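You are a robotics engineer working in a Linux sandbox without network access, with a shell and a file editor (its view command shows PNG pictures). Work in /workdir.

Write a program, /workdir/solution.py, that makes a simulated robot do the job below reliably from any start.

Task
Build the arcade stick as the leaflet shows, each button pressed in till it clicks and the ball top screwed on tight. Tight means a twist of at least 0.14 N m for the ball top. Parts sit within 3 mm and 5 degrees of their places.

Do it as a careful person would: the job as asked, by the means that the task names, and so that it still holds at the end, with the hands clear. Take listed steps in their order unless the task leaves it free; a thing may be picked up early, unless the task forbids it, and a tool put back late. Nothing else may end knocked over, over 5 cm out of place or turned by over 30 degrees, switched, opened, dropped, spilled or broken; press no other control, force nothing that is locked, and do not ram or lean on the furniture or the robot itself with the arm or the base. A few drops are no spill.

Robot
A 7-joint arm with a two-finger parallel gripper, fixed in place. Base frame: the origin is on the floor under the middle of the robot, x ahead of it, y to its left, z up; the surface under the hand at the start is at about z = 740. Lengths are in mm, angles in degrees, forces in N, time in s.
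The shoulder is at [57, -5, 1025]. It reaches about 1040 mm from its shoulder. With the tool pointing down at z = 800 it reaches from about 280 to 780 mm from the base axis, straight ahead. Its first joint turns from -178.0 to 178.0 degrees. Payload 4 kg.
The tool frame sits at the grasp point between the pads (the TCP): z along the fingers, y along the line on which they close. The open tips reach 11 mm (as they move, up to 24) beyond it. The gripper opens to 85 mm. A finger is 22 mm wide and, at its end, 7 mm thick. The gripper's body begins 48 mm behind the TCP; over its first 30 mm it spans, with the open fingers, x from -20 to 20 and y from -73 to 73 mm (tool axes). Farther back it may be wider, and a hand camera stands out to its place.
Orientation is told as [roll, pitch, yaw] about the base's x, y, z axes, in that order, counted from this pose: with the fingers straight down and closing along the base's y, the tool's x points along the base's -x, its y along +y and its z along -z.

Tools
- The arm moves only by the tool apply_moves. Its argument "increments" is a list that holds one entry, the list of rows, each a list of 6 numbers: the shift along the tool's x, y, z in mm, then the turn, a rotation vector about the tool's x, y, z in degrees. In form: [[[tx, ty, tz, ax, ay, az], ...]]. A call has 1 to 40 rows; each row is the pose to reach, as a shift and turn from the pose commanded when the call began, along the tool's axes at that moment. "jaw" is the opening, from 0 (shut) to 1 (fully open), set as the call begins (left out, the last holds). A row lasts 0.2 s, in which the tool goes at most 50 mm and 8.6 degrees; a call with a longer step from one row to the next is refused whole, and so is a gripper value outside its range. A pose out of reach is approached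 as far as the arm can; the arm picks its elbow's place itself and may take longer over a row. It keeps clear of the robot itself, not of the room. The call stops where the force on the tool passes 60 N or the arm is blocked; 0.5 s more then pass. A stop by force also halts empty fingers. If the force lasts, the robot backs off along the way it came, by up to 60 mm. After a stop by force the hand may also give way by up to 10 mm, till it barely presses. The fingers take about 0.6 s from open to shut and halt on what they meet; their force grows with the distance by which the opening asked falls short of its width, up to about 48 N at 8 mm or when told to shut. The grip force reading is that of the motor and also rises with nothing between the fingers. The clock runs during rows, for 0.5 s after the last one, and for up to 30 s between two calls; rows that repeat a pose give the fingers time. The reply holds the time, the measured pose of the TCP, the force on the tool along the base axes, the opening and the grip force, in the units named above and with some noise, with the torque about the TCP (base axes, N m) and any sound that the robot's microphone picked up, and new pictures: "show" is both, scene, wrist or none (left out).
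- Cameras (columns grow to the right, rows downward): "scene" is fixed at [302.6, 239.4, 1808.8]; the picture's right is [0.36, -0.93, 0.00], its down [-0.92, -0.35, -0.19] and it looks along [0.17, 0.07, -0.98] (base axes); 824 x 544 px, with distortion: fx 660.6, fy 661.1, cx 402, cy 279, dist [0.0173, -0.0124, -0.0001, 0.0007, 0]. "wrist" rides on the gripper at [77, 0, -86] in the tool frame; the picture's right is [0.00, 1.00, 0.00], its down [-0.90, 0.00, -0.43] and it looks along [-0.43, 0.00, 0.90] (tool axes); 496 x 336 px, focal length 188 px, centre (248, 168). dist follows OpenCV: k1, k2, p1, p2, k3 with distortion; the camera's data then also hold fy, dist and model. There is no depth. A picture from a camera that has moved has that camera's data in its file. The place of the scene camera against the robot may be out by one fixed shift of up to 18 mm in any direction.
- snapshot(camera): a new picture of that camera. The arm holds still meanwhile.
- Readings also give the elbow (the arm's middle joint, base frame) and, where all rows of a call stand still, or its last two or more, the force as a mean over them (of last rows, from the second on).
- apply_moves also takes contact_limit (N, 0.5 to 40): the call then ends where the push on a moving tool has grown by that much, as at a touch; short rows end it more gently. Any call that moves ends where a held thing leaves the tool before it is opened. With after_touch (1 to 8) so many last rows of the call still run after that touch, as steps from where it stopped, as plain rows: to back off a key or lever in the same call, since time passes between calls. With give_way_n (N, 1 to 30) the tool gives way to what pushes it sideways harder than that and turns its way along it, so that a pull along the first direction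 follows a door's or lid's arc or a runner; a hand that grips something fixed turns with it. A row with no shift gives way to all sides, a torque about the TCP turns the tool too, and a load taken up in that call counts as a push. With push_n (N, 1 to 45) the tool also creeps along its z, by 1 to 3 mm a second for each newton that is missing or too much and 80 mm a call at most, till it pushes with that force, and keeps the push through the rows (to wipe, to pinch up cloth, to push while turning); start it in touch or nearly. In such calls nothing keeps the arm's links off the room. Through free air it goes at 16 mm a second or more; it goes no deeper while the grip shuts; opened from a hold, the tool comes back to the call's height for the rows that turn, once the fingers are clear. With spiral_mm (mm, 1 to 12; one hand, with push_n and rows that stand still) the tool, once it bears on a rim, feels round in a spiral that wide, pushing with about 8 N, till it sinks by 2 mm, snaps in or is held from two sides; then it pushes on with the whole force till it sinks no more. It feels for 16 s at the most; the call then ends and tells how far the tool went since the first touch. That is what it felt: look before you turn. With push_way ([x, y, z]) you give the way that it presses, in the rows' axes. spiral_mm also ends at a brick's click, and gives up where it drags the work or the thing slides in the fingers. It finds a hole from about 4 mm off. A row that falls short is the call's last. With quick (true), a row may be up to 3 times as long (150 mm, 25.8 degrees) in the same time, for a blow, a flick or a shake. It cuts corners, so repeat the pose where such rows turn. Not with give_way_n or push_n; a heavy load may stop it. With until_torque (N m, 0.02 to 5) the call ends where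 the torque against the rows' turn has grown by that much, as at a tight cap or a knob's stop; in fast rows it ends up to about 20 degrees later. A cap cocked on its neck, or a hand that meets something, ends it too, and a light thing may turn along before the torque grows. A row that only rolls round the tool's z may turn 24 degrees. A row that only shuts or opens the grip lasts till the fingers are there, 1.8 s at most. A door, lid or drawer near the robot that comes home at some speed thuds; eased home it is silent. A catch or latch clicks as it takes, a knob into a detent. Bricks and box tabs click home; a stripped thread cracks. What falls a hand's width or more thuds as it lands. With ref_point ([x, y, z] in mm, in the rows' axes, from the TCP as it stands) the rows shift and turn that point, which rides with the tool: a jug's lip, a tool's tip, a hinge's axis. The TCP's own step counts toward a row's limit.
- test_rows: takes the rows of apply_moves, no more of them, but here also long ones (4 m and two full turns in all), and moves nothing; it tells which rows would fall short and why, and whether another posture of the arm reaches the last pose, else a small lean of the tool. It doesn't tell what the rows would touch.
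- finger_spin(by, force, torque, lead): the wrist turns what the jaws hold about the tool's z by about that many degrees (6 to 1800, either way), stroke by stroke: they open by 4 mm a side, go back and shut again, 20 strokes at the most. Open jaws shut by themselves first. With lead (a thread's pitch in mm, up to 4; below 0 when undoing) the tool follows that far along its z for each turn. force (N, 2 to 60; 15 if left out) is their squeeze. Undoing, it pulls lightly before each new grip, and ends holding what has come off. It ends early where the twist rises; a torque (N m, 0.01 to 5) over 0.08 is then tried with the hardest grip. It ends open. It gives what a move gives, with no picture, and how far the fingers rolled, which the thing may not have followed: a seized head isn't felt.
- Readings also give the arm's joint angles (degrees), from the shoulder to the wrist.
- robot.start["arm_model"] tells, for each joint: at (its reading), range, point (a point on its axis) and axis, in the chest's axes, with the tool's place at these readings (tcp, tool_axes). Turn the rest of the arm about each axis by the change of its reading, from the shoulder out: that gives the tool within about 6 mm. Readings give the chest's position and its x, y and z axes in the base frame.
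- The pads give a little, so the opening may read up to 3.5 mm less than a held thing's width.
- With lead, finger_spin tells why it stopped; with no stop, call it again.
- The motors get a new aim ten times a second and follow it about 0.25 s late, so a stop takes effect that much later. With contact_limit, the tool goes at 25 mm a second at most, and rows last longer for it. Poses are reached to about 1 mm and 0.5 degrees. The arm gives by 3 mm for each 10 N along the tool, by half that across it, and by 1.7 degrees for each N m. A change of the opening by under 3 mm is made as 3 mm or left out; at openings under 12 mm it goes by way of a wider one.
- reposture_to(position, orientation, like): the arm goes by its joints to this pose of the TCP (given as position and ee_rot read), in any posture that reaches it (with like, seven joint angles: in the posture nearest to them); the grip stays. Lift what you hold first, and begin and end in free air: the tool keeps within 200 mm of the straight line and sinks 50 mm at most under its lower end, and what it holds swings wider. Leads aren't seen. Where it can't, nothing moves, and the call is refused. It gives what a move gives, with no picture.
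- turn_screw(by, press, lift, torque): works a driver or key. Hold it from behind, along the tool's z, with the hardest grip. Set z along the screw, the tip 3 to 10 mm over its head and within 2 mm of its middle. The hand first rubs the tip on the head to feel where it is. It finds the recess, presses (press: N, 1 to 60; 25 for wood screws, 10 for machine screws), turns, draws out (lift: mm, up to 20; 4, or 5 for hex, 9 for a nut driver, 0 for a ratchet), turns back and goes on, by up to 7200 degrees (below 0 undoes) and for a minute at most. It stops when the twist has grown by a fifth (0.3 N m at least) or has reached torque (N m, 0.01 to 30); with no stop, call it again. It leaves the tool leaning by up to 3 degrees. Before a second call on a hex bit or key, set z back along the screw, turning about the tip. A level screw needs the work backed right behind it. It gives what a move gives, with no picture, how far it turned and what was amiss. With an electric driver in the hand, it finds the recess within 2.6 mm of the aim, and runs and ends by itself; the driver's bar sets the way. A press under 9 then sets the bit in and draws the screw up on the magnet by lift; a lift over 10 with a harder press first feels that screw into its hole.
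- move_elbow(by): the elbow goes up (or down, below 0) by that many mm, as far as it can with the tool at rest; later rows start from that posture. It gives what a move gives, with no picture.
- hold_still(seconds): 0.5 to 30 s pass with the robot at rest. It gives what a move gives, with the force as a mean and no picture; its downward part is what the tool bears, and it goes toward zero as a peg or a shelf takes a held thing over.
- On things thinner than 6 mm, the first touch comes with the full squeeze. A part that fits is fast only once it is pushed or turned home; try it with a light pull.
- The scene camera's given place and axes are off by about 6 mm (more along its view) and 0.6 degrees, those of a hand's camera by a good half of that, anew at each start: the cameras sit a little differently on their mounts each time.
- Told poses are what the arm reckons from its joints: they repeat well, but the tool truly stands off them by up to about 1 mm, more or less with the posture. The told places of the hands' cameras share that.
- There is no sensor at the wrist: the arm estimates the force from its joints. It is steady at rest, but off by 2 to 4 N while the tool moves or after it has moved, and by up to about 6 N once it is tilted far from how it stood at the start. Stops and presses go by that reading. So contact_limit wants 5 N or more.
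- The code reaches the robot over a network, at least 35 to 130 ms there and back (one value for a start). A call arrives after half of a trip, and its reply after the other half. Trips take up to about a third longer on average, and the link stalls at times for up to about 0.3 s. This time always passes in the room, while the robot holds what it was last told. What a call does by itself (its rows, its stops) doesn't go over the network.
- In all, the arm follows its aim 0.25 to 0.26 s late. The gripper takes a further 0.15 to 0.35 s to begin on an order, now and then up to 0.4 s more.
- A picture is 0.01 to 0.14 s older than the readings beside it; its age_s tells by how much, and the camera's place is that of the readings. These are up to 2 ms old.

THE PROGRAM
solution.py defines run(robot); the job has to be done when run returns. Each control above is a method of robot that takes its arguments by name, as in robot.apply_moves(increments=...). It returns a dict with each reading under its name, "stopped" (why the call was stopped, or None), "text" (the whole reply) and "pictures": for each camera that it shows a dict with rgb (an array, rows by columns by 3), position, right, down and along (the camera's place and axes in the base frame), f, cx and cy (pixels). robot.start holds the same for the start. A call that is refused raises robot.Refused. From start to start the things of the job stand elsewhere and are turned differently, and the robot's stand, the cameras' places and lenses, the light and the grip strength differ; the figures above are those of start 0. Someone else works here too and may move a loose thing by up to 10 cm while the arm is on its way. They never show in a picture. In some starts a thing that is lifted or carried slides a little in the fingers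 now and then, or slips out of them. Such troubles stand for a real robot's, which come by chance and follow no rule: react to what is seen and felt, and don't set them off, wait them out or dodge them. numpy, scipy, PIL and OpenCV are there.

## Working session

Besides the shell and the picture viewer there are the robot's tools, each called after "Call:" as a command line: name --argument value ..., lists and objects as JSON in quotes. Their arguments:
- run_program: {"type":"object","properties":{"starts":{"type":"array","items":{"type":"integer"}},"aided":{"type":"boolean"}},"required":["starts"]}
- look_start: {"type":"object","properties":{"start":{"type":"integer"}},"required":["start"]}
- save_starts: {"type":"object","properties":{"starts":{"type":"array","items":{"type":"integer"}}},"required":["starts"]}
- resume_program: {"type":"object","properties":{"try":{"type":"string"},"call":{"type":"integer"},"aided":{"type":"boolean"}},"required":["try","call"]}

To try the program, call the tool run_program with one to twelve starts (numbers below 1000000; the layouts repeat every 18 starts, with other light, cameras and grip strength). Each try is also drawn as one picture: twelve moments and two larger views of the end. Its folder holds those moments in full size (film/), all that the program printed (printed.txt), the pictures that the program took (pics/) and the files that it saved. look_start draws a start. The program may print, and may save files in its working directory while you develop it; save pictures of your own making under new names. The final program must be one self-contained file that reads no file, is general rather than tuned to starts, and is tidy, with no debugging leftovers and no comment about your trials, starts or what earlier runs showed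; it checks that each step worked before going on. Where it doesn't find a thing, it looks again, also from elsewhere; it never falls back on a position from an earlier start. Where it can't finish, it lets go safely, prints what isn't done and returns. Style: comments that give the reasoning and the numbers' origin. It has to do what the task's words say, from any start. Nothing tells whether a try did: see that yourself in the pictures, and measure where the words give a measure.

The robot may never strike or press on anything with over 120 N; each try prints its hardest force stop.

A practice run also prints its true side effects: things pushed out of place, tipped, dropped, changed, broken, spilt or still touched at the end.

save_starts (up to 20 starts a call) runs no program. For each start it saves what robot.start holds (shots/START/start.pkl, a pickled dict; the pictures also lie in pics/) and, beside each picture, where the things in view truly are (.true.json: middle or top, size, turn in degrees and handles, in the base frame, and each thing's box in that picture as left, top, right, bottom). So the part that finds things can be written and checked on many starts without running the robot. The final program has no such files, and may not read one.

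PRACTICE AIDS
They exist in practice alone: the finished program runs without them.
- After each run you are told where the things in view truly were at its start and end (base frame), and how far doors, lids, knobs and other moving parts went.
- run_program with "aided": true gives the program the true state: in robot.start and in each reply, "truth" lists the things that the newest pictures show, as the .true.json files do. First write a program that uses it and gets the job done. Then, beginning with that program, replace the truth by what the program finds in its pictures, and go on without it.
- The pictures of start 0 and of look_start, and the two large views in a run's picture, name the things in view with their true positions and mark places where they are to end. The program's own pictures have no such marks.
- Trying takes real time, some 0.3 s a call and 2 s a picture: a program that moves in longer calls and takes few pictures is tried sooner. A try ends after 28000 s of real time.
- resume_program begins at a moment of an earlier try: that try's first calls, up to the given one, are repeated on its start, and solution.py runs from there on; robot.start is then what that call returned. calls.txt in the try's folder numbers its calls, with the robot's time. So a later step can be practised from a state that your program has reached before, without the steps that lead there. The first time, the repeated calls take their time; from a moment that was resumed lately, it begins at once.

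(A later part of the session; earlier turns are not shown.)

Call:
run_program --starts '[130,131,132,133,134,135,137,138]' --aided true

```text
start 130: the program ran to its end; ended at 893 s after 310 calls; force stops 0; side effects: none; picture: runs/025_start130/film.png
truly, at the start (base frame, mm): arcade stick case middle [502.0, 389.0, 784.0], turned -45.0 degrees; shaft sleeve middle [140.0, 570.0, 753.0], turned 105.0 degrees; dust washer middle [318.0, 615.0, 762.0], turned -45.0 degrees; red button middle [598.0, 187.0, 752.0], turned -36.0 degrees; yellow button middle [668.0, 237.0, 752.0], turned -28.0 degrees; green button middle [819.0, 186.0, 752.0], turned 74.0 degrees; blue button middle [358.0, 328.0, 752.0], turned -163.0 degrees; green button middle [796.0, 125.0, 752.0], turned -147.0 degrees; blue button middle [601.0, 77.0, 752.0], turned 134.0 degrees; red button middle [753.0, 33.0, 752.0], turned -127.0 degrees; yellow button middle [680.0, 136.0, 752.0], turned 8.0 degrees; white button middle [638.0, 483.0, 752.0], turned 45.0 degrees; white button middle [442.0, 624.0, 752.0], turned -81.0 degrees; white button middle [198.0, 593.0, 752.0], turned -144.0 degrees; ball top middle [314.0, 535.0, 757.0], turned -48.0 degrees
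truly, at the end (base frame, mm): arcade stick case middle [518.0, 361.0, 784.0], turned -45.0 degrees; shaft sleeve middle [445.0, 418.0, 805.0], turned 66.0 degrees; dust washer middle [445.0, 417.0, 793.0], turned -47.0 degrees; red button middle [513.0, 372.0, 787.0], turned 45.0 degrees; yellow button middle [549.0, 355.0, 787.0], turned 9.0 degrees; green button middle [575.0, 328.0, 787.0], turned 43.0 degrees; blue button middle [598.0, 297.0, 787.0], turned 120.0 degrees; green button middle [483.0, 343.0, 787.0], turned -109.0 degrees; blue button middle [519.0, 326.0, 787.0], turned 141.0 degrees; red button middle [545.0, 299.0, 787.0], turned 146.0 degrees; yellow button middle [568.0, 268.0, 787.0], turned 86.0 degrees; white button middle [587.0, 393.0, 787.0], turned 52.0 degrees; white button middle [614.0, 366.0, 787.0], turned -141.0 degrees; white button middle [640.0, 339.0, 787.0], turned 129.0 degrees; ball top middle [445.0, 418.0, 836.0], turned -51.0 degrees; peg block middle [318.0, 615.0, 752.0], turned -45.0 degrees
244 the sleeve: the shaft can not be looked at
255 the washer: INJECTED drop move
265 the washer: the shaft can not be looked at
310 The arcade stick is built.

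start 131: the program ran to its end; ended at 197 s after 66 calls; force stops 0; side effects: none; picture: runs/025_start131/film.png
truly, at the start (base frame, mm): arcade stick case middle [409.0, 369.0, 784.0], turned 139.0 degrees; shaft sleeve middle [296.0, 701.0, 753.0], turned 143.0 degrees; dust washer middle [283.0, 651.0, 762.0], turned -45.0 degrees; red button middle [669.0, 199.0, 752.0], turned 134.0 degrees; yellow button middle [616.0, 411.0, 752.0], turned -91.0 degrees; green button middle [538.0, 516.0, 752.0], turned 60.0 degrees; blue button middle [790.0, 363.0, 752.0], turned 160.0 degrees; green button middle [857.0, 192.0, 752.0], turned -80.0 degrees; blue button middle [592.0, 238.0, 752.0], turned 66.0 degrees; red button middle [555.0, 185.0, 752.0], turned 116.0 degrees; yellow button middle [615.0, 158.0, 752.0], turned 153.0 degrees; white button middle [268.0, 826.0, 752.0], turned 126.0 degrees; white button middle [156.0, 640.0, 752.0], turned -60.0 degrees; white button middle [197.0, 583.0, 752.0], turned 166.0 degrees; ball top middle [291.0, 556.0, 757.0], turned -46.0 degrees; peg block middle [283.0, 651.0, 752.0], turned -45.0 degrees
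truly, at the end (base frame, mm): arcade stick case middle [409.0, 369.0, 784.0], turned 139.0 degrees; shaft sleeve middle [296.0, 701.0, 753.0], turned 143.0 degrees; dust washer middle [283.0, 651.0, 762.0], turned -45.0 degrees; red button middle [669.0, 199.0, 752.0], turned 134.0 degrees; yellow button middle [616.0, 411.0, 752.0], turned -91.0 degrees; blue button middle [790.0, 363.0, 752.0], turned 160.0 degrees; green button middle [857.0, 192.0, 752.0], turned -80.0 degrees; blue button middle [592.0, 238.0, 752.0], turned 66.0 degrees; red button middle [555.0, 185.0, 752.0], turned 116.0 degrees; yellow button middle [615.0, 158.0, 752.0], turned 153.0 degrees; white button middle [268.0, 826.0, 752.0], turned 126.0 degrees; white button middle [416.0, 359.0, 781.0], turned -79.0 degrees; white button middle [115.0, 575.0, 752.0], turned 165.0 degrees; ball top middle [291.0, 556.0, 757.0], turned -46.0 degrees; peg block middle [283.0, 651.0, 752.0], turned -45.0 degrees; leaflet middle [716.0, 680.0, 873.0], turned -35.0 degrees
11 button 1 (white): the white part is no longer where it was
23 button 1 (white): INJECTED drop over hole 3
29 button 1 (white): the white part lies where it can not be gripped
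36 button 1 (white): the white part has moved
42 button 1 (white): the white part lies where it can not be gripped
48 button 1 (white): the white part lies where it can not be gripped
54 button 1 (white): the white part lies where it can not be gripped
65 button 1 (white): the fingers missed the white part
65 Stopped: button 1 (white) failed 8 times.
66 Not done: button 1 (white), button 2 (white), button 3 (white), button 4 (red), button 5 (yellow), button 6 (green), button 7 (blue), button 8 (green), button 9 (blue), button 10 (red), button 11 (yellow), the sleeve, the washer, the ball top.

start 132: the program ran to its end; ended at 899 s after 324 calls; force stops 0; side effects: none; picture: runs/025_start132/film.png
truly, at the start (base frame, mm): arcade stick case middle [546.0, 337.0, 784.0], turned 31.0 degrees; shaft sleeve middle [171.0, 512.0, 753.0], turned 98.0 degrees; dust washer middle [352.0, 539.0, 762.0], turned -51.0 degrees; red button middle [788.0, 337.0, 752.0], turned -27.0 degrees; yellow button middle [741.0, 195.0, 752.0], turned 128.0 degrees; green button middle [822.0, 220.0, 752.0], turned 70.0 degrees; blue button middle [704.0, 105.0, 752.0], turned -56.0 degrees; green button middle [555.0, 91.0, 752.0], turned 124.0 degrees; blue button middle [773.0, 141.0, 752.0], turned -41.0 degrees; red button middle [625.0, 144.0, 752.0], turned 83.0 degrees; yellow button middle [763.0, 60.0, 752.0], turned 72.0 degrees; white button middle [392.0, 656.0, 752.0], turned -70.0 degrees; white button middle [535.0, 572.0, 752.0], turned -74.0 degrees; white button middle [250.0, 423.0, 752.0], turned 16.0 degrees; ball top middle [196.0, 565.0, 757.0], turned -143.0 degrees; peg block middle [352.0, 539.0, 752.0], turned -51.0 degrees
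truly, at the end (base frame, mm): arcade stick case middle [545.0, 337.0, 784.0], turned 31.0 degrees; shaft sleeve middle [472.0, 280.0, 805.0], turned 58.0 degrees; dust washer middle [472.0, 279.0, 793.0], turned -80.0 degrees; red button middle [612.0, 348.0, 787.0], turned 9.0 degrees; yellow button middle [558.0, 365.0, 787.0], turned 144.0 degrees; green button middle [554.0, 298.0, 787.0], turned 130.0 degrees; blue button middle [626.0, 399.0, 787.0], turned -34.0 degrees; green button middle [590.0, 385.0, 787.0], turned 145.0 degrees; blue button middle [579.0, 329.0, 787.0], turned 37.0 degrees; red button middle [533.0, 334.0, 787.0], turned 95.0 degrees; yellow button middle [648.0, 363.0, 787.0], turned 52.0 degrees; white button middle [563.0, 431.0, 787.0], turned -92.0 degrees; white button middle [530.0, 412.0, 787.0], turned -78.0 degrees; ball top middle [472.0, 280.0, 836.0], turned 179.0 degrees; peg block middle [352.0, 539.0, 752.0], turned -51.0 degrees; leaflet middle [782.0, 574.0, 873.0], turned -39.0 degrees
33 button 2 (white): INJECTED drop lean
103 button 4 (red): INJECTED drop move
264 the sleeve: the fingers missed the sleeve part
275 the sleeve: the fingers missed the sleeve part
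324 The arcade stick is built.

start 133: the program ran to its end; ended at 1206 s after 547 calls; force stops 0; side effects: none; picture: runs/025_start133/film.png
truly, at the start (base frame, mm): arcade stick case middle [396.0, 354.0, 784.0], turned -45.0 degrees; shaft sleeve middle [547.0, 393.0, 753.0], turned -120.0 degrees; dust washer middle [244.0, 643.0, 762.0], turned -49.0 degrees; red button middle [630.0, 202.0, 752.0], turned 74.0 degrees; yellow button middle [561.0, 90.0, 752.0], turned -5.0 degrees; green button middle [324.0, 195.0, 752.0], turned 130.0 degrees; blue button middle [457.0, 97.0, 752.0], turned 65.0 degrees; green button middle [220.0, 303.0, 752.0], turned 98.0 degrees; blue button middle [503.0, 186.0, 752.0], turned -137.0 degrees; red button middle [367.0, 146.0, 752.0], turned -29.0 degrees; yellow button middle [652.0, 389.0, 752.0], turned 106.0 degrees; white button middle [168.0, 462.0, 752.0], turned -53.0 degrees; white button middle [102.0, 450.0, 752.0], turned -12.0 degrees; white button middle [467.0, 564.0, 752.0], turned 139.0 degrees; ball top middle [46.0, 535.0, 757.0], turned 134.0 degrees
truly, at the end (base frame, mm): arcade stick case middle [396.0, 354.0, 784.0], turned -45.0 degrees; shaft sleeve middle [323.0, 410.0, 805.0], turned -99.0 degrees; dust washer middle [302.0, 389.0, 793.0], turned -66.0 degrees; red button middle [423.0, 292.0, 787.0], turned -125.0 degrees; yellow button middle [446.0, 261.0, 787.0], turned 71.0 degrees; green button middle [453.0, 322.0, 787.0], turned 80.0 degrees; blue button middle [397.0, 319.0, 787.0], turned 67.0 degrees; green button middle [360.0, 335.0, 787.0], turned 79.0 degrees; blue button middle [476.0, 291.0, 787.0], turned -146.0 degrees; red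 button middle [390.0, 365.0, 787.0], turned -2.0 degrees; yellow button middle [426.0, 349.0, 787.0], turned 108.0 degrees; white button middle [464.0, 387.0, 787.0], turned -93.0 degrees; white button middle [491.0, 360.0, 787.0], turned -114.0 degrees; white button middle [518.0, 333.0, 787.0], turned 76.0 degrees; ball top middle [46.0, 535.0, 757.0], turned 134.0 degrees; leaflet middle [701.0, 549.0, 873.0], turned -47.0 degrees
32 button 2 (white): the white part is no longer where it was
62 button 2 (white): no white part is to be seen
91 button 3 (white): the white part is no longer where it was
117 button 3 (white): no white part is to be seen
303 the washer: INJECTED drop hole
314 the washer: the fingers missed the washer part
351 the washer: no washer part is to be seen
386 the washer: no washer part is to be seen
426 the washer: no washer part is to be seen
466 the washer: no washer part is to be seen
507 the washer: no washer part is to be seen
546 the washer: no washer part is to be seen
546 Stopped: the washer failed 8 times.
547 Not done: the washer, the ball top.

start 134: the program ran to its end; ended at 562 s after 255 calls; force stops 0; side effects: none; picture: runs/025_start134/film.png
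truly, at the start (base frame, mm): arcade stick case middle [480.0, -80.0, 784.0], turned -90.0 degrees; shaft sleeve middle [596.0, 129.0, 753.0], turned 23.0 degrees; dust washer middle [473.0, 187.0, 762.0], turned -79.0 degrees; red button middle [556.0, -388.0, 752.0], turned -153.0 degrees; yellow button middle [394.0, -386.0, 752.0], turned -160.0 degrees; green button middle [330.0, -417.0, 752.0], turned 160.0 degrees; blue button middle [357.0, -502.0, 752.0], turned 114.0 degrees; green button middle [474.0, -295.0, 752.0], turned -71.0 degrees; blue button middle [482.0, -472.0, 752.0], turned 37.0 degrees; red button middle [624.0, -149.0, 752.0], turned -104.0 degrees; yellow button middle [335.0, -188.0, 752.0], turned 107.0 degrees; white button middle [649.0, -50.0, 752.0], turned -19.0 degrees; white button middle [688.0, 195.0, 752.0], turned -60.0 degrees; white button middle [351.0, 252.0, 752.0], turned 104.0 degrees; ball top middle [325.0, 137.0, 757.0], turned -101.0 degrees; peg block middle [473.0, 187.0, 752.0], turned -79.0 degrees
truly, at the end (base frame, mm): arcade stick case middle [480.0, -80.0, 784.0], turned -90.0 degrees; shaft sleeve middle [596.0, 129.0, 753.0], turned 23.0 degrees; dust washer middle [473.0, 187.0, 762.0], turned -79.0 degrees; red button middle [556.0, -388.0, 752.0], turned -153.0 degrees; yellow button middle [394.0, -386.0, 752.0], turned -160.0 degrees; green button middle [330.0, -417.0, 752.0], turned 160.0 degrees; blue button middle [357.0, -502.0, 752.0], turned 114.0 degrees; green button middle [474.0, -295.0, 752.0], turned -71.0 degrees; blue button middle [482.0, -472.0, 752.0], turned 37.0 degrees; red button middle [624.0, -149.0, 752.0], turned -104.0 degrees; yellow button middle [335.0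, -188.0, 752.0], turned 107.0 degrees; white button middle [552.0, -105.0, 787.0], turned -27.0 degrees; white button middle [552.0, -143.0, 787.0], turned -131.0 degrees; white button middle [275.0, 339.0, 752.0], turned 100.0 degrees; ball top middle [325.0, 137.0, 757.0], turned -101.0 degrees
56 button 3 (white): INJECTED drop move
83 button 3 (white): no white part is to be seen
111 button 3 (white): no white part is to be seen
141 button 3 (white): no white part is to be seen
169 button 3 (white): no white part is to be seen
196 button 3 (white): no white part is to be seen
226 button 3 (white): no white part is to be seen
254 button 3 (white): no white part is to be seen
254 Stopped: button 3 (white) failed 8 times.
255 Not done: button 3 (white), button 4 (red), button 5 (yellow), button 6 (green), button 7 (blue), button 8 (green), button 9 (blue), button 10 (red), button 11 (yellow), the sleeve, the washer, the ball top.

start 135: the program ran to its end; ended at 289 s after 122 calls; force stops 0; side effects: none; picture: runs/025_start135/film.png
truly, at the start (base frame, mm): arcade stick case middle [436.0, 380.0, 784.0], turned 53.0 degrees; shaft sleeve middle [208.0, 577.0, 753.0], turned -70.0 degrees; dust washer middle [212.0, 690.0, 762.0], turned -34.0 degrees; red button middle [611.0, 320.0, 752.0], turned 139.0 degrees; yellow button middle [722.0, 241.0, 752.0], turned 62.0 degrees; green button middle [637.0, 57.0, 752.0], turned -115.0 degrees; blue button middle [531.0, 158.0, 752.0], turned -48.0 degrees; green button middle [568.0, 215.0, 752.0], turned -59.0 degrees; blue button middle [473.0, 191.0, 752.0], turned -135.0 degrees; red button middle [644.0, 203.0, 752.0], turned 134.0 degrees; yellow button middle [584.0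, 139.0, 752.0], turned 127.0 degrees; white button middle [368.0, 537.0, 752.0], turned -99.0 degrees; white button middle [84.0, 599.0, 752.0], turned 136.0 degrees; white button middle [435.0, 720.0, 752.0], turned 166.0 degrees; ball top middle [66.0, 671.0, 757.0], turned -130.0 degrees
truly, at the end (base frame, mm): arcade stick case middle [436.0, 380.0, 784.0], turned 53.0 degrees; shaft sleeve middle [208.0, 577.0, 753.0], turned -70.0 degrees; dust washer middle [212.0, 690.0, 762.0], turned -34.0 degrees; red button middle [611.0, 320.0, 752.0], turned 139.0 degrees; yellow button middle [722.0, 241.0, 752.0], turned 62.0 degrees; green button middle [637.0, 57.0, 752.0], turned -115.0 degrees; blue button middle [531.0, 158.0, 752.0], turned -48.0 degrees; green button middle [568.0, 215.0, 752.0], turned -59.0 degrees; blue button middle [473.0, 191.0, 752.0], turned -135.0 degrees; red button middle [644.0, 203.0, 752.0], turned 134.0 degrees; yellow button middle [584.0, 139.0, 752.0], turned 127.0 degrees; white button middle [394.0, 443.0, 787.0], turned -169.0 degrees; white button middle [416.0, 473.0, 787.0], turned 100.0 degrees; white button middle [488.0, 682.0, 752.0], turned 161.0 degrees; ball top middle [66.0, 671.0, 757.0], turned -130.0 degrees; leaflet middle [728.0, 598.0, 873.0], turned -37.0 degrees
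50 button 3 (white): the white part is no longer where it was
59 button 3 (white): the white part is no longer where it was
69 button 3 (white): the white part is no longer where it was
80 button 3 (white): the white part is no longer where it was
90 button 3 (white): the white part is no longer where it was
100 button 3 (white): the white part is no longer where it was
111 button 3 (white): the white part is no longer where it was
121 button 3 (white): the white part is no longer where it was
121 Stopped: button 3 (white) failed 8 times.
122 Not done: button 3 (white), button 4 (red), button 5 (yellow), button 6 (green), button 7 (blue), button 8 (green), button 9 (blue), button 10 (red), button 11 (yellow), the sleeve, the washer, the ball top.

start 137: the program ran to its end; ended at 254 s after 96 calls; force stops 1, the hardest at 60 N; side effects: none; picture: runs/025_start137/film.png
truly, at the start (base frame, mm): arcade stick case middle [360.0, 389.0, 784.0], turned -45.0 degrees; shaft sleeve middle [232.0, 518.0, 753.0], turned -111.0 degrees; dust washer middle [217.0, 685.0, 762.0], turned -6.0 degrees; red button middle [532.0, 192.0, 752.0], turned 74.0 degrees; yellow button middle [597.0, 315.0, 752.0], turned -82.0 degrees; green button middle [648.0, 11.0, 752.0], turned 164.0 degrees; blue button middle [691.0, 168.0, 752.0], turned -7.0 degrees; green button middle [472.0, 107.0, 752.0], turned 23.0 degrees; blue button middle [348.0, 187.0, 752.0], turned -20.0 degrees; red button middle [598.0, 59.0, 752.0], turned -6.0 degrees; yellow button middle [641.0, 243.0, 752.0], turned -164.0 degrees; white button middle [272.0, 255.0, 752.0], turned 83.0 degrees; white button middle [44.0, 657.0, 752.0], turned -52.0 degrees; white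 button middle [135.0, 560.0, 752.0], turned -175.0 degrees; ball top middle [129.0, 765.0, 756.0], turned 31.0 degrees
truly, at the end (base frame, mm): arcade stick case middle [360.0, 389.0, 784.0], turned -45.0 degrees; shaft sleeve middle [232.0, 518.0, 753.0], turned -111.0 degrees; dust washer middle [217.0, 685.0, 762.0], turned -6.0 degrees; green button middle [648.0, 11.0, 752.0], turned 164.0 degrees; blue button middle [691.0, 168.0, 752.0], turned -7.0 degrees; blue button middle [348.0, 187.0, 752.0], turned -20.0 degrees; red button middle [598.0, 59.0, 752.0], turned -6.0 degrees; white button middle [429.0, 422.0, 787.0], turned 86.0 degrees; white button middle [44.0, 657.0, 752.0], turned -52.0 degrees; white button middle [363.0, 354.0, 781.0], turned 87.0 degrees; ball top middle [129.0, 765.0, 756.0], turned 31.0 degrees; leaflet middle [579.0, 583.0, 873.0], turned -42.0 degrees; peg block middle [217.0, 685.0, 752.0], turned -6.0 degrees
37 button 2 (white): INJECTED drop over hole 8
49 button 2 (white): the fingers missed the white part
56 button 2 (white): the white part has moved
65 button 2 (white): the white part lies where it can not be gripped
70 button 2 (white): the white part lies where it can not be gripped
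81 button 2 (white): the arm was stopped: stopped in row 1: the force on the tool passed its limit at 60 N (the readings are from after the stop); the commanded pose is now the measured one
88 button 2 (white): the white part lies where it can not be gripped
95 button 2 (white): the white part lies where it can not be gripped
95 Stopped: button 2 (white) failed 8 times.
96 Not done: button 2 (white), button 3 (white), button 4 (red), button 5 (yellow), button 6 (green), button 7 (blue), button 8 (green), button 9 (blue), button 10 (red), button 11 (yellow), the sleeve, the washer, the ball top.

start 138: the program ran to its end; ended at 981 s after 345 calls; force stops 0; side effects: none; picture: runs/025_start138/film.png
truly, at the start (base frame, mm): arcade stick case middle [496.0, 366.0, 784.0], turned -63.0 degrees; shaft sleeve middle [169.0, 622.0, 753.0], turned 143.0 degrees; dust washer middle [290.0, 606.0, 762.0], turned -30.0 degrees; red button middle [845.0, 191.0, 752.0], turned 149.0 degrees; yellow button middle [599.0, 155.0, 752.0], turned 43.0 degrees; green button middle [730.0, 247.0, 752.0], turned -149.0 degrees; blue button middle [862.0, 95.0, 752.0], turned 70.0 degrees; blue button middle [854.0, 301.0, 752.0], turned 40.0 degrees; red button middle [770.0, 140.0, 752.0], turned -94.0 degrees; yellow button middle [646.0, 200.0, 752.0], turned 136.0 degrees; white button middle [458.0, 771.0, 752.0], turned 0.0 degrees; white button middle [230.0, 736.0, 752.0], turned 48.0 degrees; white button middle [448.0, 621.0, 752.0], turned -100.0 degrees; ball top middle [396.0, 660.0, 757.0], turned 169.0 degrees
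truly, at the end (base frame, mm): arcade stick case middle [496.0, 366.0, 784.0], turned -63.0 degrees; shaft sleeve middle [443.0, 442.0, 805.0], turned 134.0 degrees; dust washer middle [443.0, 441.0, 793.0], turned -54.0 degrees; red button middle [503.0, 299.0, 787.0], turned -162.0 degrees; yellow button middle [515.0, 262.0, 787.0], turned 100.0 degrees; green button middle [540.0, 318.0, 787.0], turned -76.0 degrees; blue button middle [486.0, 333.0, 787.0], turned 152.0 degrees; green button middle [456.0, 359.0, 787.0], turned -74.0 degrees; blue button middle [552.0, 281.0, 787.0], turned 178.0 degrees; red button middle [494.0, 378.0, 787.0], turned -61.0 degrees; yellow button middle [523.0, 352.0, 787.0], turned 102.0 degrees; white button middle [588.0, 342.0, 787.0], turned -37.0 degrees; white button middle [606.0, 309.0, 787.0], turned 50.0 degrees; white button middle [571.0, 376.0, 787.0], turned -115.0 degrees; ball top middle [443.0, 442.0, 836.0], turned 154.0 degrees; peg block middle [290.0, 606.0, 752.0], turned -30.0 degrees
249 the sleeve: the fingers missed the sleeve part
260 the sleeve: INJECTED drop move
317 the ball top: INJECTED drop hole
345 The arcade stick is built.
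```

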